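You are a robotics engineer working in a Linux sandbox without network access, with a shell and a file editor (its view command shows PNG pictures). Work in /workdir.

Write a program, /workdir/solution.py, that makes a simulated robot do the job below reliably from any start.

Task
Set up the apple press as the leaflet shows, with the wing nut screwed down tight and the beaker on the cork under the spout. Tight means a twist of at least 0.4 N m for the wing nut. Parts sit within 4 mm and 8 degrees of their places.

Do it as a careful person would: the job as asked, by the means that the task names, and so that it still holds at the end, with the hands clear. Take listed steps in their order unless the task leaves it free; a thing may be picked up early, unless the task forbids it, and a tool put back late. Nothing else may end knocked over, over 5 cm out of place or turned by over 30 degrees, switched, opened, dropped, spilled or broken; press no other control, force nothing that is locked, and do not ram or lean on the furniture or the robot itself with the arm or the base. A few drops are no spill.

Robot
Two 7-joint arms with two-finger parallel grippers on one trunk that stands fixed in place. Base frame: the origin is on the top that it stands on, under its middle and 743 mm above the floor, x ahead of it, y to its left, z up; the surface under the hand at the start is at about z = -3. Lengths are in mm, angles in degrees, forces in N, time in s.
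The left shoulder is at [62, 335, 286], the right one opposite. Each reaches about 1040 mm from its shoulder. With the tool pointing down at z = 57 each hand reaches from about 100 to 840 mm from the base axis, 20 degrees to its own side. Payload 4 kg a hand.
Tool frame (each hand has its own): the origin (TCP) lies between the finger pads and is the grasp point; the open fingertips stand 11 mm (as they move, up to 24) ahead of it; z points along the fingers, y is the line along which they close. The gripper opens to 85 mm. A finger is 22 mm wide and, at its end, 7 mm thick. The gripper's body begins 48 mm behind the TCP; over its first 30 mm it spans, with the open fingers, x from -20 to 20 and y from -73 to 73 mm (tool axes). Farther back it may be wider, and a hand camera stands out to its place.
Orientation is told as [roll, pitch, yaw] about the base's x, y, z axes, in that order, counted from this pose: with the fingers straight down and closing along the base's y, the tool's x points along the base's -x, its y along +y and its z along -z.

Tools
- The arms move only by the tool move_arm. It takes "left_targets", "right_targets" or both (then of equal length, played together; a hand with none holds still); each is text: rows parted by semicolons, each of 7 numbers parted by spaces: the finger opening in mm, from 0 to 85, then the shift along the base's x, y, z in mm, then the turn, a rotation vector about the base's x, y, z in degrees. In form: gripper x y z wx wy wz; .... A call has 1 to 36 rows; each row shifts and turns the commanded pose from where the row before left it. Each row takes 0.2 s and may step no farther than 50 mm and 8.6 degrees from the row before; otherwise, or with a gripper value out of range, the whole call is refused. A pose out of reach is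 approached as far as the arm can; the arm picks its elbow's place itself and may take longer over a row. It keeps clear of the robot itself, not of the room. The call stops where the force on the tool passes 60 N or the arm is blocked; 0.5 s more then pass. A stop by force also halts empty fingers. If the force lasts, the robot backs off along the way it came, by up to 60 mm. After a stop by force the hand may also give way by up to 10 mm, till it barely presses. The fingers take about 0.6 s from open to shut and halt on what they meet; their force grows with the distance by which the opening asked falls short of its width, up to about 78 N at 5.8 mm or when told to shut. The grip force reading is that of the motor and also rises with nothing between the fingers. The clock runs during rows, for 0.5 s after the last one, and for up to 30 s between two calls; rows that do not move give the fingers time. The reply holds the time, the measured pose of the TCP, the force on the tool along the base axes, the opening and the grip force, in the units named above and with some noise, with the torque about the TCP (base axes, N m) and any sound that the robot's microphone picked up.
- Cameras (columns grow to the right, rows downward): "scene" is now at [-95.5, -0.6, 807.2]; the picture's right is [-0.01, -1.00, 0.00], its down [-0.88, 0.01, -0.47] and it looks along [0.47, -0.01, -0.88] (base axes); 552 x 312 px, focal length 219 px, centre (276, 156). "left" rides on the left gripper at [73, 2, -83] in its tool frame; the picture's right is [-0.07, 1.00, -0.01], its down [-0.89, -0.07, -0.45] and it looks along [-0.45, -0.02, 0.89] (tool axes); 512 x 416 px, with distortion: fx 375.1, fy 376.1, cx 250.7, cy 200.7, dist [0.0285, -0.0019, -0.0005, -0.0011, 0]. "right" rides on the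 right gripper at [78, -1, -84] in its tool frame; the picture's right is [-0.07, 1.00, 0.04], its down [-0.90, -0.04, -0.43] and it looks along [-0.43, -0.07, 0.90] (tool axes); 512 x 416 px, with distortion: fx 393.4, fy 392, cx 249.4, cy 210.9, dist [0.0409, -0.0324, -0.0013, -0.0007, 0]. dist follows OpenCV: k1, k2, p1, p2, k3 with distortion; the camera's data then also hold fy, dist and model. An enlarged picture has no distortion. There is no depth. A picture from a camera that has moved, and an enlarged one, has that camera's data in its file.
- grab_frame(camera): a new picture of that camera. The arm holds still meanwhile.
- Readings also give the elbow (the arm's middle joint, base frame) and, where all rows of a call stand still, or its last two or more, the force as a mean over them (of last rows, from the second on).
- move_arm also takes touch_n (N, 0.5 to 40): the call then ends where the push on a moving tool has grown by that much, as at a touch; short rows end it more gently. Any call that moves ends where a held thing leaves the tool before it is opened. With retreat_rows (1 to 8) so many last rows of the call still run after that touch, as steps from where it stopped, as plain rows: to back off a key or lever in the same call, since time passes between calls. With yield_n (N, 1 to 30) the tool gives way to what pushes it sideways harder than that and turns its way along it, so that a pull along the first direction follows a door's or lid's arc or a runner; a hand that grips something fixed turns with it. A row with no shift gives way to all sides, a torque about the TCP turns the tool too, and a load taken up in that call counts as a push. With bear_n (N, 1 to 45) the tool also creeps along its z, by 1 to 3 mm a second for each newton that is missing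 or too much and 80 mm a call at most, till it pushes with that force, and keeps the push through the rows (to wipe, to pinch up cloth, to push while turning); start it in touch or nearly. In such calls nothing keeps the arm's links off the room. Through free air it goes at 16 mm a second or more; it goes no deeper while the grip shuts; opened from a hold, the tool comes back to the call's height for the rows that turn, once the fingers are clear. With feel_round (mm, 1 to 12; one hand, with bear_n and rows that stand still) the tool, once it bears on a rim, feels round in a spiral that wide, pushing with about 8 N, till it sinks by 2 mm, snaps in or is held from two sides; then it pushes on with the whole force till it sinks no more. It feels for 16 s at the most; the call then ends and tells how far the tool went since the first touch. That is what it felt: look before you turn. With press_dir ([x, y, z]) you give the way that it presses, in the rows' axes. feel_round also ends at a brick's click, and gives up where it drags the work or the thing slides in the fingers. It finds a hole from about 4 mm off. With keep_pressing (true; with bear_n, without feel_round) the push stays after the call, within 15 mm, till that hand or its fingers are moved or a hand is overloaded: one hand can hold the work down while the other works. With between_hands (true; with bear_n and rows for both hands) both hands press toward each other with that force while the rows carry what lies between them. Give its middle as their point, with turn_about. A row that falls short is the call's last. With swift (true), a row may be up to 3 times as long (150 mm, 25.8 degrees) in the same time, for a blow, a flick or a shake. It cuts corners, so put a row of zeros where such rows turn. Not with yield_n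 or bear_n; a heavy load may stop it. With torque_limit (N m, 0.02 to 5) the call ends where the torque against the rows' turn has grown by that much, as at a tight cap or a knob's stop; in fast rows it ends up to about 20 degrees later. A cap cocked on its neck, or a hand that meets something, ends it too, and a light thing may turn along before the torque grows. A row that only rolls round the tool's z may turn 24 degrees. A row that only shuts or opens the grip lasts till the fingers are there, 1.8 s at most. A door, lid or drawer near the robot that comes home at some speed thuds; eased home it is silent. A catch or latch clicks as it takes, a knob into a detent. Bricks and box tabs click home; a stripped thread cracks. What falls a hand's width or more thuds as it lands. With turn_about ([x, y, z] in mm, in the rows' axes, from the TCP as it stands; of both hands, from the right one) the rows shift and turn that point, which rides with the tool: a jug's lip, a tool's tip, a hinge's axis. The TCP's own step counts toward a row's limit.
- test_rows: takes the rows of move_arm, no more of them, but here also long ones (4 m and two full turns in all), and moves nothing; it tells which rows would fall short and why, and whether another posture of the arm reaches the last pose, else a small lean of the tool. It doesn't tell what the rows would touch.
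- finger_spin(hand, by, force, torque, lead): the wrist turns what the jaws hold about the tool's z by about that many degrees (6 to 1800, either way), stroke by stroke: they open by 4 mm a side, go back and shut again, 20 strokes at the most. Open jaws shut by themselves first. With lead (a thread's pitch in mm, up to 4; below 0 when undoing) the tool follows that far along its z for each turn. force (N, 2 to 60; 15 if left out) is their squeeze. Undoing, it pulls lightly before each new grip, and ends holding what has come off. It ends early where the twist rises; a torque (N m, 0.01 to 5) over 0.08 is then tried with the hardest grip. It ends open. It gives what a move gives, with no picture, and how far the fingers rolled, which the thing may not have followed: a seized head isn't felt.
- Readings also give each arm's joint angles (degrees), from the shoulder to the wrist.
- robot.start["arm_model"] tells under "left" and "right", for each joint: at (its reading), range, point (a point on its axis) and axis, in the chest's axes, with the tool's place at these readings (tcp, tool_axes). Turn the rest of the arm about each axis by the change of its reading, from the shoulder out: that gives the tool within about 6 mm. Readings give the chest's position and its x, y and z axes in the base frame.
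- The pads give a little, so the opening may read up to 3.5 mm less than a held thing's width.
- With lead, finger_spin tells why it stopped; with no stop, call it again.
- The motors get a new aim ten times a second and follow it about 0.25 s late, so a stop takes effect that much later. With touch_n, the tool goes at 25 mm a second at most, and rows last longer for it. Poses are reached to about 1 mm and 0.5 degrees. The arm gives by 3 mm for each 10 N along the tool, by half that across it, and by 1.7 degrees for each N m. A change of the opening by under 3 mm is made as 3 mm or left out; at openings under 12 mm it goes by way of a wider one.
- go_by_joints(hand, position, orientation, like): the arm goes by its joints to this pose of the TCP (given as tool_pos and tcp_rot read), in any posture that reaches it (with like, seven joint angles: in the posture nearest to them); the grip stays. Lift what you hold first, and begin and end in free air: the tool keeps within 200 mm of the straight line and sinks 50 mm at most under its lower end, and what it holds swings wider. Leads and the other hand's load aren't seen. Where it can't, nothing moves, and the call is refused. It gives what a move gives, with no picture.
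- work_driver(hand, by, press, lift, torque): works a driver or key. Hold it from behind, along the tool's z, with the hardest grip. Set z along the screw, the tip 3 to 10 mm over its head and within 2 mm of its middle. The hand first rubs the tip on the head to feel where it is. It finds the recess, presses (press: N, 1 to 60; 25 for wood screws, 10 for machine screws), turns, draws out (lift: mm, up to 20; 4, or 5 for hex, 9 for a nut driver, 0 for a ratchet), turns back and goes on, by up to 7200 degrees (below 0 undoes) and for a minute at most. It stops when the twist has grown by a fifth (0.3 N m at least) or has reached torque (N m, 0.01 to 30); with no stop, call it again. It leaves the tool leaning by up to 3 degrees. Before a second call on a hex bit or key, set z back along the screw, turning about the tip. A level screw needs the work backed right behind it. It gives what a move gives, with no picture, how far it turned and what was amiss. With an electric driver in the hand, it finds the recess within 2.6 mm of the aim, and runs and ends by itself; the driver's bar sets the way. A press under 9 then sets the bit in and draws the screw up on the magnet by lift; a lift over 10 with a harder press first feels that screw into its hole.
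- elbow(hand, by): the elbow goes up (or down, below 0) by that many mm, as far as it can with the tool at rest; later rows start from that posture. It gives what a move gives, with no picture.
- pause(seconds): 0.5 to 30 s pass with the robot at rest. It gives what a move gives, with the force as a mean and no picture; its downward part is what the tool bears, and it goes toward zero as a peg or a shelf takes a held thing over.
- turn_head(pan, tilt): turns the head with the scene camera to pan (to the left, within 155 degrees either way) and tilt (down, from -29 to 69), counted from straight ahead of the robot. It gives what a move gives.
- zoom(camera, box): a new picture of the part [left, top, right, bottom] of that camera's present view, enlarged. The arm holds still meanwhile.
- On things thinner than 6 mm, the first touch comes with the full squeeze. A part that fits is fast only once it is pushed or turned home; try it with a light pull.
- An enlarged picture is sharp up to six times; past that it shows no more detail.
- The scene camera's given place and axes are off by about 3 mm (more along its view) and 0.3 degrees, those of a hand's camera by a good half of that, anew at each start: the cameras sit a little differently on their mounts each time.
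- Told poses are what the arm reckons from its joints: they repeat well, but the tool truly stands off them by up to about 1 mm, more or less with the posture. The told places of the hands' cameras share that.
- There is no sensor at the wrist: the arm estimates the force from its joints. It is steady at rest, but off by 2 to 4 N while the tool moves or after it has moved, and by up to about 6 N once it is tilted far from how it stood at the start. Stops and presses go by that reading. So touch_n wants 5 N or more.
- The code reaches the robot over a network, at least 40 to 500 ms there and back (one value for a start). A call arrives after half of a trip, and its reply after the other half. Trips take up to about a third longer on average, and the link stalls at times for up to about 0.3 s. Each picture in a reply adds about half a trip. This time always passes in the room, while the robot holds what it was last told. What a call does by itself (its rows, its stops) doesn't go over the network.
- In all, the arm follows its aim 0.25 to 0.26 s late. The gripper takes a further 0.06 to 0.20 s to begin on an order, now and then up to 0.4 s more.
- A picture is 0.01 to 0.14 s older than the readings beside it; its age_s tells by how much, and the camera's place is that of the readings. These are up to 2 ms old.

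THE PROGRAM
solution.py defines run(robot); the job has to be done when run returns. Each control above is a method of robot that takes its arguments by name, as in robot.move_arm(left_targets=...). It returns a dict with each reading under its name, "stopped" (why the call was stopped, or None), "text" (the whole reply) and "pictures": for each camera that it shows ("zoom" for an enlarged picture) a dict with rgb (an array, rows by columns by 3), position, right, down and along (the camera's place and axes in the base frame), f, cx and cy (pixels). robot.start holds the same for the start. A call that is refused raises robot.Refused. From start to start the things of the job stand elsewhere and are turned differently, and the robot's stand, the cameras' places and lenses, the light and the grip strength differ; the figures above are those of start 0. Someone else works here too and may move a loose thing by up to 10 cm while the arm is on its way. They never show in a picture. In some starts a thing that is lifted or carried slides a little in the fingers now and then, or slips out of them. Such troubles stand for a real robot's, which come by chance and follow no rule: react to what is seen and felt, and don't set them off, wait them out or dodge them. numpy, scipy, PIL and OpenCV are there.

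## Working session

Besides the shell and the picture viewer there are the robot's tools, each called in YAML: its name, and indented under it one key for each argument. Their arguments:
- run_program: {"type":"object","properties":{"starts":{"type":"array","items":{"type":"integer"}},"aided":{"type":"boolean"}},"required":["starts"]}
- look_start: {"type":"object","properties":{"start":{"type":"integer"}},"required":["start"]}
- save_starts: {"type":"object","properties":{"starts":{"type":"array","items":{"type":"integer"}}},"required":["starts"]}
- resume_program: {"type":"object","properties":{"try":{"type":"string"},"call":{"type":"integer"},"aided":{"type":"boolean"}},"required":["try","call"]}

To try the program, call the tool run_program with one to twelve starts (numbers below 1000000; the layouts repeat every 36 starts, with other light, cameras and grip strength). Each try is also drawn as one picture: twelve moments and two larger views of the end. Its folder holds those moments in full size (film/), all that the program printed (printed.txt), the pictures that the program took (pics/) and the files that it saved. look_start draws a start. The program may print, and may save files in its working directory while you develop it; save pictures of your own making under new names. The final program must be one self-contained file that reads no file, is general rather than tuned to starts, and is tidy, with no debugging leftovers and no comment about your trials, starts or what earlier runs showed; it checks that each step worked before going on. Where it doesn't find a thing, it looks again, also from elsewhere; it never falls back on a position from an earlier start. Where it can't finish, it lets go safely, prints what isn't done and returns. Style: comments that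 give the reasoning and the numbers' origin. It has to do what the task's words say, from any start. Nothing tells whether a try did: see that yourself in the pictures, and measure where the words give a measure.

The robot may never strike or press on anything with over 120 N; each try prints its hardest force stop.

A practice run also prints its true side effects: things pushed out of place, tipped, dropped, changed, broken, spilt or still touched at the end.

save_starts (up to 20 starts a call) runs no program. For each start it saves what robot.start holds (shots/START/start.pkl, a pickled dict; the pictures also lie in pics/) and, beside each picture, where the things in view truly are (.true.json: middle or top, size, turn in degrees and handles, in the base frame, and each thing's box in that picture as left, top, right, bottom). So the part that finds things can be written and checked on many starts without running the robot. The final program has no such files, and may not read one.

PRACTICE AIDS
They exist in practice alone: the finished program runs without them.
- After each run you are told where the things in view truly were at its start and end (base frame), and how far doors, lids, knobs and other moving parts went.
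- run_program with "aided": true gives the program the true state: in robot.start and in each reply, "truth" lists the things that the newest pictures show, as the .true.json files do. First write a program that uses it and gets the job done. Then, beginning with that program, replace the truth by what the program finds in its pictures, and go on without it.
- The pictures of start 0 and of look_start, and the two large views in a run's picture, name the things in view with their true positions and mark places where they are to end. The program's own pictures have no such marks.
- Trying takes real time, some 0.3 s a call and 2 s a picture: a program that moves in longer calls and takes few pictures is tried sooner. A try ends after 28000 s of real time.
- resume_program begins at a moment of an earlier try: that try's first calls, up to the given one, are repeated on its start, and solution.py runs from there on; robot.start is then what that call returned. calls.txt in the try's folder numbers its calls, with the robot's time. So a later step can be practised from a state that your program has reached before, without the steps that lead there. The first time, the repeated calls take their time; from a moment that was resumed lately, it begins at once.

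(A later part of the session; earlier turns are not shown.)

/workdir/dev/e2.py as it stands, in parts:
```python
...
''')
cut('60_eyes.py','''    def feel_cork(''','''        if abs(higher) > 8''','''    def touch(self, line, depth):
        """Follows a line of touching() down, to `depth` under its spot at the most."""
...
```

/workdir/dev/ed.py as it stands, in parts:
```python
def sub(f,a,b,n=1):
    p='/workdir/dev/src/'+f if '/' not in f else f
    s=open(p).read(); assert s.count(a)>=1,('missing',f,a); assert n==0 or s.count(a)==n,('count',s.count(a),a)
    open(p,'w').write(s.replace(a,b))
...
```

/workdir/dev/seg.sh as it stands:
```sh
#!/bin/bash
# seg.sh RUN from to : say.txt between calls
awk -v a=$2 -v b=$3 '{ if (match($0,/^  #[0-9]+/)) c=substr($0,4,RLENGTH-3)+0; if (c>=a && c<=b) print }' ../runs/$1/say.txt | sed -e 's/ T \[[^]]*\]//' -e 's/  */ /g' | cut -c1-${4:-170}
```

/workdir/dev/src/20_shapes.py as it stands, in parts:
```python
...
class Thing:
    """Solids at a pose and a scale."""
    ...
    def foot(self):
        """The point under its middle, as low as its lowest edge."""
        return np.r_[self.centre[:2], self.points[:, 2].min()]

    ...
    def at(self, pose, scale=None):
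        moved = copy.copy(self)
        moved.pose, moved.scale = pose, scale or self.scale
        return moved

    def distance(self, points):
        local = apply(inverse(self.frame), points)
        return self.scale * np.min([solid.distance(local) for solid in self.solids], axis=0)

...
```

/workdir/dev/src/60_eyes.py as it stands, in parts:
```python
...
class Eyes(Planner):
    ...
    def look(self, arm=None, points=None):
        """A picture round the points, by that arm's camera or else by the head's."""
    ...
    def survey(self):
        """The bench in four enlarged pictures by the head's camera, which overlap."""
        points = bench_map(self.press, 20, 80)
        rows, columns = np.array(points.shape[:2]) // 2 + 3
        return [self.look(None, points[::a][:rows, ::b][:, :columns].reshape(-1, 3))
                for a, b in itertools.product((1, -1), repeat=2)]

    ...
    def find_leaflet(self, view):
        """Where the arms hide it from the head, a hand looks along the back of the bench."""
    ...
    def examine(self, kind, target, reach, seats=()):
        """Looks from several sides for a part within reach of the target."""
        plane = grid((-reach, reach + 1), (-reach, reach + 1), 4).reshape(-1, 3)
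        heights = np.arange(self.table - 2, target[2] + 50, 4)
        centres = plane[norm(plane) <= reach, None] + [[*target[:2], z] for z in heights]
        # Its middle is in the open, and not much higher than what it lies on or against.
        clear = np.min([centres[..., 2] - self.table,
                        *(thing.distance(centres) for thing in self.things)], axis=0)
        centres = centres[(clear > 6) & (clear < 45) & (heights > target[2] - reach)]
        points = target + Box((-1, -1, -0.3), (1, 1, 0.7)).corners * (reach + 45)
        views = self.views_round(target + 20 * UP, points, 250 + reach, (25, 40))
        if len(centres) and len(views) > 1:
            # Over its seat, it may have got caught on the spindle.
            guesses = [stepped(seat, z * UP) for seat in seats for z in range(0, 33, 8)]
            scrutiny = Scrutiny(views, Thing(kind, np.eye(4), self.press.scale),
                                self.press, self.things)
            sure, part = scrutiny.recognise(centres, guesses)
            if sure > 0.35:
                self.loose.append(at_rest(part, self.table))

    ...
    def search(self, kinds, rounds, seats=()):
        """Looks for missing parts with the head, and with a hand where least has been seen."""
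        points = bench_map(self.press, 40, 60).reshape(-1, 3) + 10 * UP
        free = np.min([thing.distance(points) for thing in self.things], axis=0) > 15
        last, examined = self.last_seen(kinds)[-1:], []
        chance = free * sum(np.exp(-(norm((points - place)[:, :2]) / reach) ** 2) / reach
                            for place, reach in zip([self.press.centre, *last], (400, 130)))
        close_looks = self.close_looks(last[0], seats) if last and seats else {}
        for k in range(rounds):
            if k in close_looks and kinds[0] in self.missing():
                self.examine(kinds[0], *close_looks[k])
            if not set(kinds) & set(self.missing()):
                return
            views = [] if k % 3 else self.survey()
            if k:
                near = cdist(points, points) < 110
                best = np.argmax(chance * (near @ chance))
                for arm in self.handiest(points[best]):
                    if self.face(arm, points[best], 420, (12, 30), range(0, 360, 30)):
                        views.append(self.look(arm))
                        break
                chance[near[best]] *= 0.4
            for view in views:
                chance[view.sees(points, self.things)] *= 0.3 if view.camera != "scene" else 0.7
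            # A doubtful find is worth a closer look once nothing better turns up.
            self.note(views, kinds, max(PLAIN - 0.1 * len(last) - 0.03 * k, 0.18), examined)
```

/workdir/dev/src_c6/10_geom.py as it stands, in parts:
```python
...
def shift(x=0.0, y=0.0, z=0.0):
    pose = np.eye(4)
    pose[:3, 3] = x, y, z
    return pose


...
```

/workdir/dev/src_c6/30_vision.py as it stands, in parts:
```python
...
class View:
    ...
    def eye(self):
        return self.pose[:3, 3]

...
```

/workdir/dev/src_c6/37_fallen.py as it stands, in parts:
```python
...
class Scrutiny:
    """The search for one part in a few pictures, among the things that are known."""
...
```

```bash
cd /workdir/dev; python3 - <<'E'
from ed import *
sub('60_eyes.py','''        # Its middle is in the open, and not much higher than what it lies on or against.
        clear = np.min([centres[..., 2] - self.table,
                        *(thing.distance(centres) for thing in self.things)], axis=0)
''','''        # The leaflet's place is only known to 15 mm, so it is not to rule out a part at its foot.
        things = [thing.at(thing.pose @ shift(y=18), 0.92 * thing.scale)
                  if thing is self.leaflet else thing for thing in self.things]
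        # Its middle is in the open, and not much higher than what it lies on or against.
        clear = np.min([centres[..., 2] - self.table,
                        *(thing.distance(centres) for thing in things)], axis=0)
''')
sub('60_eyes.py','''            scrutiny = Scrutiny(views, Thing(kind, np.eye(4), self.press.scale),
                                self.press, self.things)''','''            scrutiny = Scrutiny(views, Thing(kind, np.eye(4), self.press.scale), self.press, things)''')
sub('60_eyes.py','''            views = [] if k % 3 else self.survey()
''','''            views = [] if k % 3 else self.survey()
            if views and last:   # a falling part may have pushed the leaflet aside
                self.leaflet = find_leaflet(self.look(), self.press) or self.leaflet
''')
sub('60_eyes.py',"# Its middle is in the open,","# A part's middle is in the open,")
E
f(){ ./seg.sh $1 $2 $3 150 | grep -vE " go |pic " | sed 's/stopped in row.*touch/TOUCH/; s/ mo / /' | cut -c1-125; }; f 038_start205 70 84; f 038_start205 108 135 | head -30; echo; f 038_start208 138 166
```

```text
 #70 t150 r [211. 163.2 70.6] F [ 0.8 -0.9 -0.4] w 16.7 0.2 
 #71 t152 l [225.8 278.5 71.5] F [ 6.8 -5.2 3.5] w 11.2 93.8 
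 #72 t158 l [224.6 278.1 363.6] F [ 5.9 -6.8 -2.6] w 11.2 93.4 
>hold x [-1.5 0. -1.3 0.1 -0. 3.1] sup 0.77 sh 0.69 err [0.8 0.2 1.2] yaw 0 tilt 1/2
 #74 t162 l [301.5 108.7 363.8] F [ 7.4 -4.4 -3.1] w 11.2 93.8 
>hold x [-0.1 0.1 -0.2 -0.2 0.2 -0.1] sup 0.78 sh 0.69 err [ 0.4 -0.1 1.1] yaw 0 tilt 2/2
 #76 t163 l [301.8 109.1 363.1] F [ 7. -5.1 -3.4] w 11.2 93.4 
 #77 t171 l [302. 109.1 259.2] F [ 6.9 -5.6 -1.9] w 11.2 93.5 
 #78 t178 l [300.9 107.4 163. ] F [ 0.5 -5.7 -3.3] w 10.8 93.8 TOUCH
 #79 t179 l [301.1 107.3 168. ] F [ 1.5 -6.5 -3.2] w 10.8 94.1 
>hold x [-0.1 -0.3 0.2 -0.6 -0.2 0.9] sup 0.76 sh 0.66 err [0.4 0.3 0.5] yaw 0 tilt 2/3
 #81 t181 l [301. 105.8 164.7] F [ 0.7 -7.3 -3.6] w 10.8 93.6 TOUCH
 #82 t182 l [303. 107. 169.9] F [ 1.1 -6.8 -4.9] w 10.8 93.6 
>hold x [ 0. -0.3 -0.1 -1.2 0.1 0.3] sup 0.76 sh 0.66 err [0.6 0.9 1. ] yaw 0 tilt 3/4
 #84 t183 l [300.5 105.6 168.6] F [ 1.2 -6.9 -2.9] w 10.4 93.4 TOUCH
 #108 t205 l [296.1 94.7 173.1] F [ 1.3 -5.9 3. ] w 9.1 94.1 TOUCH
 #109 t206 l [295.9 94.4 175.5] F [ 0.4 -9.8 -2. ] w 9.1 93.7 
>hold x [ 0. -0. 0. -0.2 -0. 0.1] sup 0.75 sh 0.62 err [0.8 0.5 0.7] yaw 0 tilt 8/9
 #111 t208 l [299.6 95.1 172.5] F [ 1.5 -4.3 -1.6] w 9.1 94.3 TOUCH
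 #112 t209 l [299.2 95.3 176.1] F [ 0.3 -5.7 -3.6] w 9.1 93.0 
>hold x [ 0.1 -0.1 0.1 -0.3 0.1 0.1] sup 0.75 sh 0.63 err [1.1 0.2 1.5] yaw 0 tilt 8/9
 #114 t211 r [281.3 -12.4 161.8] F [ 1. -1.2 1.4] w 16.7 0.1 
 #115 t213 r [236.9 -32.1 238.9] F [ 1.1 -1.6 -1.4] w 16.7 0.0 
 #116 t214 l [300.3 96.2 176.8] F [ 0.8 -2.3 -4.5] w 8.7 94.0 
 #117 t218 l [298.3 102.2 365.9] F [ 1.7 -3.2 -4.1] w 8.7 93.4 
>hold x [ 0.2 -0.1 0.4 -1.2 -0.2 0.6] sup 0.75 sh 0.67 err [1.2 0.6 1.7] yaw 0 tilt 5/6
>hold x [ 0.1 0.1 0.1 -0.2 -0.1 0.1] sup 0.74 sh 0.67 err [0.6 1.1 0.3] yaw 0 tilt 1/0
 #123 t228 l [475.4 266.5 192.6] F [ 1.9 -1.5 -3.8] w 8.7 93.3 
 #124 t236 l [475.5 266.7 89.2] F [ 1.1 -1.3 -3.9] w 8.7 93.2 
 #125 t238 l [475.3 267.3 73.3] F [ 1. -1.1 -0.7] w 8.7 93.2 TOUCH
>short 0.5
 #126 t240 l [475.4 267.3 73.4] F [ 1.4 -1. 1.9] w 16.7 0.1 
 #127 t242 l [503.1 301. 152.6] F [ 0.9 -2.6 0.5] w 16.7 0.1 
@ 127 == recheck
>recheck 1
@ 127 ==== basket
>search [] [('ha', 379, -132), ('bl', 421, -284), ('ha', 548, 397), ('wi', 187, 350), ('bl', 187, -203), ('pr', 403, 517), ('
>take basket [503.3 220. 30. ] left g0.0 c1.1 w11.7 lean 32
 #134 t266 l [474.9 308.4 148.6] F [ 0.4 -0.9 1.5] w 34.0 0.1 
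>locate x [ 3.5 1.5 -0.3 0. ] sup 0.73 sh 1.00 err [-0.2 0.5 -0.2] yaw 0 tilt 0/0

 #138 t288 r [189.7 275.7 37.7] F [-0.4 0.6 -1.4] w 40.8 0.1 
 #139 t290 r [189.7 275.6 37.6] F [-0.5 0.6 -1.3] w 23.7 0.2 
 #140 t291 r [189.7 275.6 37.6] F [-0.4 0.5 -1.3] w 19.2 45.4 
 #141 t294 r [237.9 275.6 142.7] F [ 0.7 0.1 -1.4] w 19.2 46.3 
>hold x [-0.4 0.3 -0.9 -0.2 0.5 -0.1] sup 0.96 sh 0.83 err [0.4 0.7 1.6] yaw -0 tilt 0/0
>hold x [ 0.1 0.1 -0.2 0.2 -0. 0. ] sup 0.93 sh 0.83 err [ 1.1 -0.1 1.4] yaw 0 tilt 1/0
 #146 t298 r [294.1 -32.7 322.4] F [ 2.5 -0.6 -0.7] w 19.2 45.8 
 #147 t304 r [293.6 -32.8 196. ] F [ 1.5 -0.9 0.6] w 18.9 45.7 
>hold x [-0.1 -0.1 -0.3 -0.4 0.4 -0.3] sup 0.93 sh 0.78 err [0.5 0.2 1.1] yaw -0 tilt 1/0
>lineup [ 0.5 -3.5] x [ 2. 1. 0.3 -0. ] sup 0.68 sh 0.50
 #149 t307 r [296.1 -31.8 183.5] F [-2.1 0.3 2.4] w 18.9 45.6 TOUCH
 #150 t307 r [296.1 -33.1 187.1] F [-2.7 0.5 -1.5] w 18.9 46.1 
>hold x [-0.1 -0. 0. -0.3 0.2 -0.2] sup 0.93 sh 0.73 err [1. 0.9 1.2] yaw 0 tilt 1/0
 #152 t309 r [296.5 -32. 184. ] F [-0.9 0.3 -0.8] w 18.9 45.9 TOUCH
 #153 t310 r [296.3 -32.1 187.8] F [-3.8 -0.1 -2.1] w 18.9 45.7 
>hold x [-0.1 0.1 0.2 -0. -0.1 -0.1] sup 0.92 sh 0.73 err [1.1 0.5 0.3] yaw -0 tilt 1/1
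 #155 t312 r [296.3 -31.1 183.6] F [-3.4 -0.6 0.6] w 18.9 45.7 TOUCH
 #156 t312 r [296.3 -31.2 187.7] F [-3.3 0.5 -2.2] w 18.9 45.8 
>hold x [ 0. -0.1 -0.4 -0.3 0.5 -0.2] sup 0.92 sh 0.74 err [1. 0.7 0.6] yaw -0 tilt 1/0
 #158 t314 r [296.3 -33.8 183.8] F [-1.8 0.4 0.3] w 18.9 45.6 TOUCH
 #159 t315 r [296.5 -33.9 187.3] F [-3.2 0.9 -2.6] w 18.9 46.1 
>hold x [-0. -0. -0.2 -0.5 -0.1 -0.2] sup 0.93 sh 0.71 err [1.2 0.7 1.3] yaw -0 tilt 1/0
 #161 t317 r [296. -31.4 182.9] F [ 0.9 -0.8 2.1] w 18.9 45.6 TOUCH
 #162 t317 r [295.9 -32.1 187.8] F [ 1. -1.4 -1.3] w 18.9 45.6 
>hold x [-0.1 -0. -0. -0.4 0.1 -0.1] sup 0.92 sh 0.74 err [1. 0.6 0.8] yaw 0 tilt 1/0
 #164 t319 r [296.8 -31.3 183.8] F [ 0.6 -0.6 -0.6] w 18.9 45.8 TOUCH
 #165 t320 r [296.3 -31.5 189.3] F [ 0.4 -0.5 -1.4] w 18.9 45.7 
>hold x [ 0.1 0. -0.1 -0.3 0.2 -0.2] sup 0.93 sh 0.74 err [0.9 0.4 1.5] yaw -0 tilt 1/1
```

```bash
cd /workdir/dev; ls; ls src; wc -l src/*; cat build.sh; ls ../runs | tail -15
```

```text
a0.txt
a1.txt
aid.py
build.sh
c33.pkl
cam.py
cand0.pkl
cand1.pkl
cand1a.pkl
dbg.py
drops.py
e1.py
e2.py
e3.py
e4.py
e5.py
ed.py
fault.py
feat0.pkl
feat1.pkl
fin.py
kin0.py
layouts.py
lib.py
lib0.py
lib1.py
m0.png
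m1.png
m2.png
meas.py
mkcases.py
mkstate.py
mock.py
mont.py
o0.txt
o1.txt
o2.txt
pf.py
presses.pkl
res.sh
seg.sh
sm.py
spy.py
src
src_c3
src_c4
src_c5
src_c6
st.py
survey_prog.py
t.py
t1.py
t10.py
t11.py
t12.py
t13.py
t14.py
t15.py
t16.py
t17.py
t17b.py
t18.py
t19.py
t2.py
t20.py
t21.py
t22.py
t23.py
t24.py
t25.py
t26.py
t3.py
t4.py
t5.py
t6.py
t7.py
t8.py
t9.py
tp.sh
tplan.py
tr.py
truth.py
v.png
v1.py
v2.png
x1.py
x2.py
x3.py
x4.py
x5.py
x6.py
x7.py
x7b.py
10_geom.py
20_shapes.py
30_vision.py
35_find.py
37_fallen.py
40_arm.py
45_motion.py
50_plan.py
55_grasp.py
60_eyes.py
70_job.py
80_run.py
   194 src/10_geom.py
   196 src/20_shapes.py
   252 src/30_vision.py
   164 src/35_find.py
   142 src/37_fallen.py
   109 src/40_arm.py
   140 src/45_motion.py
   265 src/50_plan.py
   407 src/55_grasp.py
   248 src/60_eyes.py
   276 src/70_job.py
   233 src/80_run.py
  2626 total
#!/bin/bash
cd /workdir/dev; cat src/[0-9]*.py "$@" > ../solution.py; python3 -m py_compile ../solution.py; rm -rf ../__pycache__
035_start119
036_start119
037_start119
038_start200
038_start201
038_start202
038_start203
038_start204
038_start205
038_start206
038_start207
038_start208
038_start209
038_start211
038_start34
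```

```bash
cd /workdir/dev; cat src/70_job.py
```

```text
# --------------------------------------------------------------------------------------
# Taking a part up and putting it down.
# --------------------------------------------------------------------------------------


class Hands(Eyes):
    def forget(self, part, why):
        if part in self.loose:
            self.loose.remove(part)
            self.gone.append(part)
        raise Trouble(why)

    def locate(self, arm, part, views, reach):
        """Adds a view of a loose part and corrects its pose; two views also give its height."""
        screens = [thing for thing in self.things if thing is not part]
        height = 2 if self.other(arm).held else 0.7
        views.append(self.look(arm, around(part, 8 + 2 * reach)))
        seen, result = settle(views[-1:], part, screens, reach, height)
        if result.support < 0.5 or result.share < 0.15:
            self.forget(part, f"the {part.kind} is not where it was")
        if part.kind in ("block", "wing nut") and not self.last_seen([part.kind]):
            # From afar, these two look the same upside down.
            over = centred(part, seen.pose @ turn(*OVER), seen.centre)
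            if settle(views[-1:], over, screens, 1, height)[1].support > result.support:
                self.forget(part, f"the {part.kind} may lie upside down")
        part.pose = settle(views, seen, screens, 1, height)[0].pose if views[1:] else seen.pose

    def reach_for(self, part, line):
        """Sets the fingers round a part. It may be moved till the last, so the hand looks twice."""
        arm, grasp, hover, views = line.arm, line.grasp, line.poses[0], []
        on_part = min((twin @ grasp.pose for twin in twins(part.kind, np.eye(4))),
                      key=lambda each: norm(step_between(part.pose @ each, hover)[1]))
        arm.grasp, arm.way_out = grasp, [hover]
        arm.grip(grasp.wide)
        self.locate(arm, part, views, 6)
        pose = part.pose @ on_part
        if self.hand_gap(arm.hand(pose, grasp.wide), part) < -1:
            raise Trouble(f"there is no room for the fingers beside the {part.kind}")
        near = pose @ shift(z=-8) if self.other(arm).held else stepped(pose, 5 * UP)
        if arm.move(between(pose, hover, 0.7), near, pace=5, touch_n=TOUCH):
            self.forget(part, f"the hand met something on its way to the {part.kind}")
        self.locate(arm, part, views, 2)
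        pose = part.pose @ on_part
        if part.kind == "basket":
            # Only 16 mm of its wall stand above the pulp, so the finger feels for the pulp.
            arm.grip(grasp.width + 8)
            pose = stepped(pose, -5 * UP)
        if arm.move(pose, pace=2, touch_n=TOUCH - 2):
            arm.move(stepped(arm.aim, 1.5 * UP))
        arm.grip(grasp.width + RELEASE)

    def seize(self, part, lines):
        """Closes one hand, or both, on a part."""
        arm, grasp = lines[0][:2]
        for line in lines:
            self.reach_for(part, line)
        arm.team = [line.arm for line in lines]
        arm.grip(0)
        # The basket's wall lies aslant between the pads, which makes its width less sure.
        slack = 6 if part.kind == "basket" else 3
        if any(abs(each.width - grasp.width) > slack for each in arm.team):
            arm.grip(grasp.wide)
            self.forget(part, f"the fingers missed the {part.kind}")
        arm.held = part.at(grasp.hold)

    def take(self, part, lines):
        """Picks a part up, with one hand or with both; returns the arm that leads."""
        arm, _, poses = lines[0][:3]
        self.approach(lines[0])
        for line in lines[1:]:
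            self.travel(line.arm, line.postures[0])
        self.seize(part, lines)
        self.loose.remove(part)
        for each in arm.team:
            each.way_out = [stepped(each.aim, (pose - poses[2])[:3, 3]) for pose in poses[3:5]]
        rise = min((poses[3] - poses[2])[2, 3], 12)
        arm.move(stepped(arm.aim, rise * UP), *arm.way_out, pace=12)
        for each in arm.team:
            each.way_out = []
        return arm

    def hand_over(self, giver, seats):
        """Passes the held part to the other hand, which takes it the right way up."""
        taker = self.other(giver)
        for _ in range(4):
            lines = self.meeting(giver, giver.held, giver.grasp, seats)
            with contextlib.suppress(NoWay):
                if lines:
                    self.approach(lines[0])
                    self.check_hold(giver)
                    self.travel(taker, lines[1].postures[0])
                    self.seize(giver.held.at(giver.pose @ giver.held.pose), lines[1:])
                    taker.way_out = []
                    self.let_go(giver)
                    return taker
        raise NoWay(f"the hands cannot meet to pass the {giver.held.kind}")

    def check_hold(self, arm, view=None):
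        """Measures how the part sits in the fingers, where it may have slid or turned."""
        held = arm.held
        view = view or self.look(arm, around(held.at(arm.pose @ held.pose), 20))
        spread = (2, 1, 2, 4, 3, 4) if held.kind == "basket" else (2, 0.4, 2, 0.5, 3, 0.5)
        models, wide = [(gripped(held), self.things)], 3 * np.array(spread)
        result = fit([view], models, spread)
        slid = fit([view], models, wide, spread, fit([view], models, wide).x)
        result = slid if slid.support > result.support + 0.03 else result
        arm.held = held.at(inverse(view.tool) @ gripped(held)(result.x, view).pose)
        if result.support < 0.45:
            raise Trouble(f"the {held.kind} has shifted in the fingers")

    def bring(self, arm, seats):
        """Carries the held part to above one of the seats, and returns that seat."""
        self.check_hold(arm)
        if len(arm.team) > 1:
            seat = shift(*seats[0][:3, 3]) @ turn(z=yaw_of(arm.aim @ arm.held.pose))
            arm.move(self.place_line(arm.held, seat)[0], pace=12)
            self.check_hold(arm)
            return seat
        for _ in range(4):
            planned = arm.held
            # The hold is known to about 2 mm, so the hand may seem to graze by that much.
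            line = self.placing(arm, planned, arm.grasp, seats, 0.004, 2)
            with contextlib.suppress(NoWay):
                if line:
                    self.approach(line)
                    self.check_hold(arm)
                    if apart(planned, arm.held) < 6:
                        return line.poses[2] @ planned.pose
        raise NoWay(f"the {arm.held.kind} cannot be put there as it is held")

    def under(self, part):
        """The fitted parts that carry a part in this seat."""
        return [thing for thing in self.fitted if thing.seat[2, 3] < part.pose[2, 3] - 6
                and thing.at(thing.seat).gap_to(part) < 1]

    def line_up(self, arm, seat):
        """The seat, shifted as far as the parts that carry it are, seen beside the held part.

        One picture of both is free of the errors of the arm and of the camera's place.
        """
        part = arm.held.at(seat)
        below = self.under(part)
        view = self.look(arm, np.vstack([around(thing, 12) for thing in [part, *below]]))
        self.check_hold(arm, view)
        offsets = []
        for thing in below:
            screens = [arm.held.at(view.tool @ arm.held.pose),
                       *(other for other in self.things if other is not thing)]
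            seen, result = settle([view], thing, screens, 1.2, 0.5)
            seen = seen if result.support > 0.6 and result.share > 0.2 else thing
            offsets.append(apply(inverse(seat) @ seen.pose @ inverse(thing.seat), seat[:3, 3]))
        x, y, _ = np.mean(offsets, axis=0)
        # A block's notches fix it only lengthwise.
        return seat @ shift(x, y * (part.kind != "block"))

    def lower(self, arm, seat, slack, offsets=()):
        """Lowers the held part till it bears; if that is too early, tries a little to the side."""
        for x, y in [(0, 0), *offsets]:
            pose = seat @ shift(x, y) @ inverse(arm.held.pose)
            height = arm.aim[2, 3] - pose[2, 3]
            arm.move(stepped(pose, height * UP), stepped(pose, -4 * UP), pace=3, touch_n=TOUCH)
            if arm.pose[2, 3] - pose[2, 3] < slack:
                return
            arm.move(stepped(arm.aim, 5 * UP))
            self.check_hold(arm)
        raise Trouble(f"the {arm.held.kind} does not go down to its place")

    def put(self, arm, seats, fitting):
        """Puts the held part on one of the seats and lets go; returns it as it should lie."""
        seat, kind = self.bring(arm, seats), arm.held.kind
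        hover, near, pose, *_ = self.place_line(arm.held, seat)
        arm.way_out = [hover]
        arm.move(hover)
        if not fitting:
            self.lower(arm, seat, 8)
        elif kind == "beaker":
            # It has 7 mm under the spout, and goes in with half of that under its foot.
            arm.way_out = [near, hover]
            if arm.move(near, stepped(pose, 3 * UP), pace=4, touch_n=TOUCH):
                raise Trouble("the beaker met something on its way under the spout")
            self.lower(arm, seat, 7)
        elif kind in THREADED:
            # The basket is caught 11 mm too high if it stands on the drain board's hub.
            self.lower(arm, seat, 7, ring(2, 5) + ring(4, 6))
        else:
            # The basket's rim is 16 mm above a half-moon's seat; notches are 4 mm deep.
            arm.move(stepped(pose, (12 if kind == "block" else 24) * UP), pace=5, touch_n=TOUCH)
            offsets = ([(x, 0) for x in (1.5, -1.5, 3, -3)] if kind == "block"
                       else [(0, -1.5), (1.5, -1), (-1.5, -1), (0, 1.5), (0, -3)])
            lined_up = self.line_up(arm, seat)
            self.lower(arm, lined_up, 2.5 if kind == "block" else 4, offsets)
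            # Its 2 mm of play take it back toward its place, so that errors do not add up.
            back = (seat - lined_up)[:3, 3] / 2
            arm.move(stepped(arm.aim, back / max(1, norm(back) / 1.5)))
        part = arm.held.at(seat)
        self.let_go(arm)
        return part

    def set_down(self, arm):
        """Puts the held part on a free spot, upright if the hold allows it, and returns it."""
        for seats in self.resting_places(arm.held):
            if self.placing(arm, arm.held, arm.grasp, seats, slack=2):
                with contextlib.suppress(NoWay):
                    return self.put(arm, seats, fitting=False)
        raise Trouble(f"there is no place to put the {arm.held.kind} down")

    def drag(self, part, line):
        """Draws a part over the table under the fingertips, which grip it better than wood does."""
        arm, (_, near, end, away) = line.arm, line.poses
        self.approach(line)
        self.touch(line, np.ptp(part.points[:, 2]) - 3)
        self.loose.remove(part)
        self.gone.append(part.at(end @ inverse(near) @ part.pose))
        arm.move(end @ inverse(near) @ arm.aim, pace=4, bear_n=TOUCH, press_dir=[0, 0, -1])
        arm.way_out = [stepped(arm.aim, 12 * UP), away]
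        arm.back_out()

    def dislodge(self, part):
        """The last resort for a part that no proper hold reaches; tells whether it was moved."""
        line = self.salvaging(part)
        if line:
            self.gone.append(self.set_down(self.take(part, [line])))
        elif part.foot[2] < self.table + 30:
            line = self.dragging(part)
            if line:
                self.drag(part, line)
        return bool(line)

    def let_go(self, arm):
        arm.held = None
        arm.grip(max(arm.width, arm.grasp.width) + RELEASE)
        team, arm.team = arm.team, [arm]
        for each in team:
            each.way_out = [self.free_air(each.aim, -each.aim[:3, 2], 89)]
        for each in team:
            each.back_out()

    def inspect(self, views, part, screens):
        """How a part lies that should lie so, or None if it is not to be seen there."""
        def fitted(start):
            model, spin = floating(part.at(part.pose @ start)), 2 if part.has_heading else 1e-3
            result = fit(views, [(model, screens)], (2, 2, 1.5, 1.5, 1.5, spin))
            return result.support, model(result.x, None)

        support, seen = fitted(np.eye(4))
        # Most edges still fit if a block has slid along itself, or a half-moon round the basket.
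        for step in (-30, -20, -10, 10, 20, 30) if part.kind in ("half-moon", "block") else ():
            other, slid = fitted(shift(step) if part.kind == "block" else turn(z=step))
            if other > support + 0.04:
                support, seen = other, slid
        return seen if support > 0.5 else None

    def find_wings(self, arm, nut):
        """Measures how high the nut sits on the spindle, and where its wings point."""
        view, screens = self.look(arm, around(nut, 35)), [self.press]
        found = [settle([view], nut.at(nut.pose @ turn(z=yaw)), screens, 3, 4)
                 for yaw in range(0, 180, 12)]
        nut.pose = max(found, key=lambda each: each[1].support)[0].pose


def in_place(part, seat):
    """Within the task's 4 mm and 8 degrees, with a margin for the camera's error."""
    move, angle = part.centre - part.at(seat).centre, tilt_of(part.pose)
    if part.kind in THREADED:   # the spindle centres these better than the camera can tell
        move[:2] /= 2
    elif part.kind == "beaker":   # its place is less sure, so far from the spindle
        move[:2] *= 1.4
    else:
        angle = norm(step_between(seat, nearest_twin(part, seat))[1])
    return norm(move) < 3.3 and angle < 5


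def ring(radius, count):
    return [radius * turn(z=yaw)[:2, 0] for yaw in np.arange(count) * 360 / count]
```

```bash
cd /workdir/dev; cat src/80_run.py; cat src/40_arm.py
```

```text
# --------------------------------------------------------------------------------------
# The job.
# --------------------------------------------------------------------------------------

# The nut slips over the spindle's tip to NUT_START, where its thread (M12) takes hold.
NUT_START, NUT_HOME, PITCH = 232, 220, 1.75
# The twist, in N m, that is aimed at: twice what is asked, as its reading is off by up to 0.2.
TIGHT = 0.9

# The leaflet's steps: a part and its seats (x, y, z, yaw) in the press's frame. Each height
# is the sum of the parts below, less 4 mm for each layer of notches.
LEAFLET = [("drain board", [(0, 0, TRAY_FLOOR, 0)]),
           ("basket", [(0, 0, 90, 0)]),
           ("half-moon", [(0, 0, 144, 0), (0, 0, 144, 180)]),
           ("block", [(24, 0, 164, 90), (-24, 0, 164, 90)]),
           ("block", [(0, 24, 180, 0), (0, -24, 180, 0)]),
           ("pressure plate", [(0, 0, 200, 0)]),
           ("wing nut", [(0, 0, NUT_START, 0)]),
           ("beaker", [(CORK_X, 0, CORK_TOP, 0)])]
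PATIENCE = 12   # setbacks at one step


class Job(Hands):
    tight = False

    def seat(self, x, y, z, yaw):
        return self.press.pose @ shift(*np.multiply((x, y, z), self.press.scale)) @ turn(z=yaw)

    def empty_seats(self):
        """The leaflet's steps that are still to do, each as a kind and its seats."""
        steps = [(kind, [self.seat(*place) for place in places]) for kind, places in LEAFLET]
        steps = [(kind, [seat for seat in seats
                         if not any(np.array_equal(seat, part.seat) for part in self.fitted)])
                 for kind, seats in steps]
        return [step for step in steps if step[1]]

    def accept(self, part, seats):
        """Counts a part as fitted if it sits in one of the seats; tells whether it does."""
        for seat in seats:
            if in_place(part, seat):
                part.seat, part.pose = seat, nearest_twin(part, seat)
                self.fitted.append(part)
        return part in self.fitted

    def fetch(self, kind, seats):
        """Picks up a part of this kind so that it can go to one of the seats; returns the arm."""
        plans = [self.pair] * (kind == "basket" and self.setbacks < PATIENCE / 2) + [self.choose]
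        for plan, _ in itertools.product(plans, range(3)):
            parts = sorted((part for part in self.loose if part.kind == kind),
                           key=lambda part: norm((part.centre - self.press.pose[:3, 3])[:2]))
            # A part that lies amiss on the press comes first, as it is in the others' way.
            parts = [part for part in parts if part.foot[2] > self.table + 50] or parts
            for part in parts:
                lines = plan(part, seats)
                if lines:
                    return self.take(part, lines)
            for part in parts:
                lines, places = self.passing(part, seats) if tilt_of(part.pose) > 45 else ([], None)
                if lines:
                    arm = self.hand_over(self.take(part, lines), places)
                    if places is seats:
                        return arm
                    self.loose.append(self.set_down(arm))
                    break
                # Out of a corner, a part is first brought to a free spot.
                lines, spot = self.relay(part, seats, plan)
                if lines:
                    self.loose.append(self.put(self.take(part, lines), [spot], fitting=False))
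                    break
        if any(self.dislodge(part) for part in parts if part in self.loose):
            raise Trouble(f"the {kind} had to be moved out of a corner")
        raise Trouble(f"no {kind} was found within reach")

    def fit_part(self, kind, seats):
        self.search([kind], 12, seats)
        for part in self.loose:
            if part.kind == kind and self.accept(part, seats):   # it fell into its place
                return self.loose.remove(part)
        arm = self.fetch(kind, seats)
        wanted = self.put(arm, seats, fitting=True)
        part = self.inspect([self.look(arm, around(wanted, 15))], wanted, self.things)
        if not (part and self.accept(part, seats)):
            self.gone.append(part or wanted)
            raise Trouble(f"the {kind} does not seem to sit right")

    def recheck(self):
        """Whatever went wrong may have knocked the uppermost half-moons or blocks aside."""
        covered = [thing for part in self.fitted for thing in self.under(part.at(part.seat))]
        parts = [part for part in self.fitted if part not in covered and part.kind not in THREADED]
        if parts:
            points = np.vstack([around(part, 15) for part in parts])
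            views = self.views_round(points.mean(axis=0), points, 270, (25, 40))
            for part in parts if views else ():
                self.fitted.remove(part)
                seen = self.inspect(views, part.at(part.seat), self.things)
                if not (seen and self.accept(seen, [part.seat])):
                    self.gone.append(seen or part)

    def twist(self, arm, start):
        """Turns the gripped nut by half a turn, or till it is tight; tells whether it is."""
        def turned(angle):
            return stepped(start, -PITCH * angle / 360 * UP, -angle * UP)

        angle = 0
        while arm.move(turned(90 + angle / 2), turned(180), torque_limit=TIGHT / 2):
            # A stop lets the twist off, so it is taken up again in small steps and read at rest.
            angle = wrap(yaw_of(turned(90)) - yaw_of(arm.aim)) + 90
            for _ in range(10):
                angle = min(angle + 3, 180)
                arm.move(turned(angle))
                if arm.read("wrist_torque")[2] > TIGHT:
                    return True
                if angle == 180:
                    return False
        return False

    def tighten(self, nut):
        """Screws the nut down in half turns; between them the fingers go back over the wings."""
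        line = self.screwing(nut)
        if self.setbacks:
            self.approach(line)
            self.find_wings(line.arm, nut)
            line = self.screwing(nut)
        arm, grasp, home = line.arm, line.grasp, self.seat(0, 0, NUT_HOME, 0)[2, 3]
        self.approach(line)
        self.reach_for(nut, line)
        start = arm.aim
        # It takes 14 strokes, and more where the pads slip on the hub till they meet the wings.
        for _ in range(24):
            arm.grip(0)
            tight = self.twist(arm, start)
            sunk = np.clip(nut.pose[2, 3] - home, 0, PITCH / 2)
            nut.pose = stepped(nut.pose, -sunk * UP, step_between(start, arm.aim)[1])
            start = stepped(start, -sunk * UP)
            arm.grip(grasp.wide)
            if tight:
                break
            # The wings end 19 mm above the fingertips.
            arm.move(*(stepped(start, 25 * UP, -angle * UP) for angle in (180, 90, 0)))
            if arm.move(start, pace=5, touch_n=TOUCH):
                raise Trouble("the fingers met a wing of the nut")
        arm.back_out()
        self.find_wings(arm, nut)
        if not tight or nut.pose[2, 3] > home + 4:
            raise Trouble("the wing nut has not come down tight")
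        self.tight = True

    def recover(self):
        """After a setback: both hands back in free air, and empty."""
        for arm in self.arms:
            if arm.held and len(arm.team) > 1:   # the hand that still has the basket keeps it
                basket = arm.held.at(arm.pose @ arm.held.pose)
                (other, keeper), arm.team = sorted(arm.team, key=lambda each: each.width), [arm]
                keeper.held = basket.at(inverse(keeper.pose) @ basket.pose)
                keeper.way_out = [pose @ inverse(arm.aim) @ keeper.aim for pose in arm.way_out]
                self.let_go(other)
            arm.team = [arm]
        for arm in self.arms:
            if arm.held:
                arm.grip(0)
                if arm.width < 2:
                    self.gone.append(arm.held.at(arm.pose @ arm.held.pose))
                    arm.held = None
            if not arm.held and not arm.opening:
                arm.grip(arm.grasp.wide)
            arm.back_out()
        for arm in self.arms:
            if arm.held:   # it may not lie as it is thought to, so it is looked for anew
                self.gone.append(self.set_down(arm))

    def advance(self):
        """Does the next step of the leaflet."""
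        if self.setbacks:
            self.recheck()
        nut = next((part for part in self.fitted if part.kind == "wing nut"), None)
        if nut and not self.tight:
            self.tighten(nut)
        else:
            self.fit_part(*self.empty_seats()[0])

    def persist(self, step, *arguments):
        for self.setbacks in range(PATIENCE):
            try:
                self.recover()
                return step(*arguments)
            except Trouble as trouble:
                print(f"Trying again, as {trouble}.")
        raise Trouble("a step failed too often")

    def assemble(self):
        for _ in range(2 * sum(KIT.values())):   # a part may have to be fitted again
            if self.empty_seats():
                self.persist(self.advance)

    def work(self):
        for arm in self.arms:
            self.persist(self.calibrate, arm)
        self.persist(self.get_bearings)
        self.persist(self.search, KIT, 5)
        self.assemble()

    def stand_back(self):
        """Ends with empty hands, clear of the press."""
        with contextlib.suppress(Trouble):
            self.recover()
        for arm in self.arms:
            with contextlib.suppress(Trouble):
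                if arm.held:   # with no free spot in reach, it is lowered on to what is below
                    depth = arm.held.at(arm.pose @ arm.held.pose).foot[2] - self.table
                    arm.move(stepped(arm.aim, -depth * UP), pace=5, touch_n=TOUCH)
                    self.let_go(arm)
                if self.press:
                    self.make_way(arm, self.press.balls)

    def report(self):
        fitted = collections.Counter(part.kind for part in self.fitted)
        left = [f"{count} x {kind} not in place"
                for kind, count in (collections.Counter(KIT) - fitted).items()]
        left += [] if self.tight else ["the wing nut is not tight"]
        print(f"Not done: {'; '.join(left)}." if left else "The press is set up.")


def run(robot):
    job = Job(robot)
    try:
        job.work()
    except Trouble as trouble:
        print(f"Giving up, as {trouble}.")
    finally:
        job.stand_back()
        job.report()


# --------------------------------------------------------------------------------------
# The arms' kinematics. The robot does not keep its links off the room, so the program
# picks every posture itself and checks it first, with the arm as a string of balls.
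# --------------------------------------------------------------------------------------

DOWN = np.diag([-1.0, 1, -1, 1])   # the tool's axes at roll = pitch = yaw = 0
JOINT_MARGIN = 2.0                 # degrees kept from each joint's end

# Balls in the tool frame that enclose the fingers, gripper, camera and wrist housing.
HAND_BALLS = np.array([[0, -28, -2, 30], [0, 28, -2, 30], [0, -40, -62, 44], [0, 40, -62, 44],
                       [-10, 0, -115, 52], [80, 0, -98, 32], [55, -25, -153, 36],
                       [55, 25, -153, 36], [0, 0, -185, 43], [0, 0, -230, 43]], float)
# Balls on the links: from which joint to which, how far between them, how far along the
# first one's axis (the joints' housings stand out sideways), and the radius.
LINK_BALLS = np.array([[0, 1, 0.5, 0, 50], [1, 3, 0, -25, 52], [1, 3, 0, 25, 52]]
                      + [[1, 3, t, 0, r] for t, r in zip(np.arange(1, 8) / 8,
                                                         (66, 60, 52, 50, 52, 60, 66))]
                      + [[3, 5, 0, -25, 52], [3, 5, 0, 25, 52]]
                      + [[3, 5, t, 0, r] for t, r in zip(np.arange(1, 7) / 7,
                                                         (66, 60, 50, 44, 44, 52))]
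                      + [[5, 6, 0, -20, 44], [5, 6, 0, 20, 44], [5, 6, 0.25, 0, 52]])
SHOULDER, FOREARM = 3, 13   # so many balls stay at the shoulder; the first beyond the elbow
WRIST = np.r_[:len(LINK_BALLS), len(LINK_BALLS) + np.array([8, 9])]   # all up to the gripper


def column(bottom, top, radius):
    """Balls along a line."""
    count = int(norm(np.subtract(top, bottom)) / radius * 1.3) + 2
    return np.c_[np.linspace(bottom, top, count), np.full(count, radius)]


class Chain:
    """One arm's joints, from robot.start["arm_model"]; postures come in rows of seven."""

    def __init__(self, start, side):
        model = start["arm_model"][side]
        chest = shift(*start["chest position"])
        chest[:3, :3] = np.transpose(start["chest axes"])
        self.at, self.ends = np.array(model["at"]), np.transpose(model["range"])
        self.points = apply(chest, model["point"])
        self.axes = np.array(model["axis"]) @ chest[:3, :3].T
        self.axes /= norm(self.axes)[:, None]
        self.cross = np.array([np.cross(np.eye(3), axis) for axis in self.axes])
        self.tcp = apply(chest, model["tcp"])
        self.tool = Rotation.from_matrix(
            chest[:3, :3] @ np.transpose(model["tool_axes"])).as_matrix()
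        self.foot = self.points[0] * [1, 1, 0]

    def forward(self, postures):
        """The tool poses, and a point on and the direction of each joint's axis."""
        angles = np.radians(np.atleast_2d(postures) - self.at)[:, :, None, None]
        count = len(angles)
        turns = (np.eye(3) + np.sin(angles) * self.cross
                 + (1 - np.cos(angles)) * (self.cross @ self.cross))
        rotation, offset = np.tile(np.eye(3), (count, 1, 1)), np.zeros((count, 3))
        points, axes = np.empty((2, count, 7, 3))
        for j in range(7):
            points[:, j], axes[:, j] = rotation @ self.points[j] + offset, rotation @ self.axes[j]
            rotation = rotation @ turns[:, j]
            offset = points[:, j] - rotation @ self.points[j]
        poses = np.tile(np.eye(4), (count, 1, 1))
        poses[:, :3, :3], poses[:, :3, 3] = rotation @ self.tool, rotation @ self.tcp + offset
        return poses, points, axes

    def solve(self, seeds, poses, rounds=40, margin=JOINT_MARGIN):
        """Damped least squares from each seed; also which seeds arrived.

        It takes the least joint motion, as the arm itself does when it follows rows.
        """
        postures = np.array(np.atleast_2d(seeds), float)
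        poses = np.broadcast_to(poses, (len(postures), 4, 4))
        busy = np.arange(len(postures))
        for _ in range(rounds):
            tools, points, axes = self.forward(postures[busy])
            turns = poses[busy, :3, :3] @ tools[:, :3, :3].transpose(0, 2, 1)
            # 300 mm weigh as much as a radian.
            error = np.c_[(poses[busy, :3, 3] - tools[:, :3, 3]) / 300,
                          Rotation.from_matrix(turns).as_rotvec()]
            on = norm(error) > 5e-4
            busy, error = busy[on], error[on]
            if not len(busy):
                break
            slopes = np.dstack([np.cross(axes, tools[:, None, :3, 3] - points) / 300, axes])[on]
            damping = (1e-4 + 0.02 * norm(error))[:, None, None] * np.eye(6)
            step = (slopes @ np.linalg.solve(slopes.transpose(0, 2, 1) @ slopes + damping,
                                             error[..., None]))[..., 0]
            step /= np.maximum(1, 2 * np.abs(step).max(axis=1, keepdims=True))
            postures[busy] = np.clip(postures[busy] + np.degrees(step),
                                     self.ends[0] + margin, self.ends[1] - margin)
        return postures, ~np.isin(np.arange(len(postures)), busy)

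    def balls(self, postures, carried=HAND_BALLS):
        """The balls (posture, ball, 4) of the links and of what the tool carries."""
        tools, points, axes = self.forward(postures)
        a, b = LINK_BALLS[:, 0].astype(int), LINK_BALLS[:, 1].astype(int)
        links = (points[:, a] + LINK_BALLS[:, 2:3] * (points[:, b] - points[:, a])
                 + LINK_BALLS[:, 3:4] * axes[:, a])
        hand = carried[:, :3] @ tools[:, :3, :3].transpose(0, 2, 1) + tools[:, None, :3, 3]
        radii = np.r_[LINK_BALLS[:, 4], carried[:, 3]]
        return np.dstack([np.hstack([links, hand]), np.tile(radii, (len(tools), 1))])


# The trunk: a drum and a plate at the origin, and the head's mast, which leans back.
TRUNK = Thing("trunk", np.eye(4),
              solids=[Tube(0, 58, -10, 60), Box((-125, -35, 55), (70, 35, 102))])
MAST = column((-10, 0, 100), (-150, 0, 740), 32)
FOOT_PLATE = Box((-50, -50, -12), (50, 50, 4))   # under each arm
```

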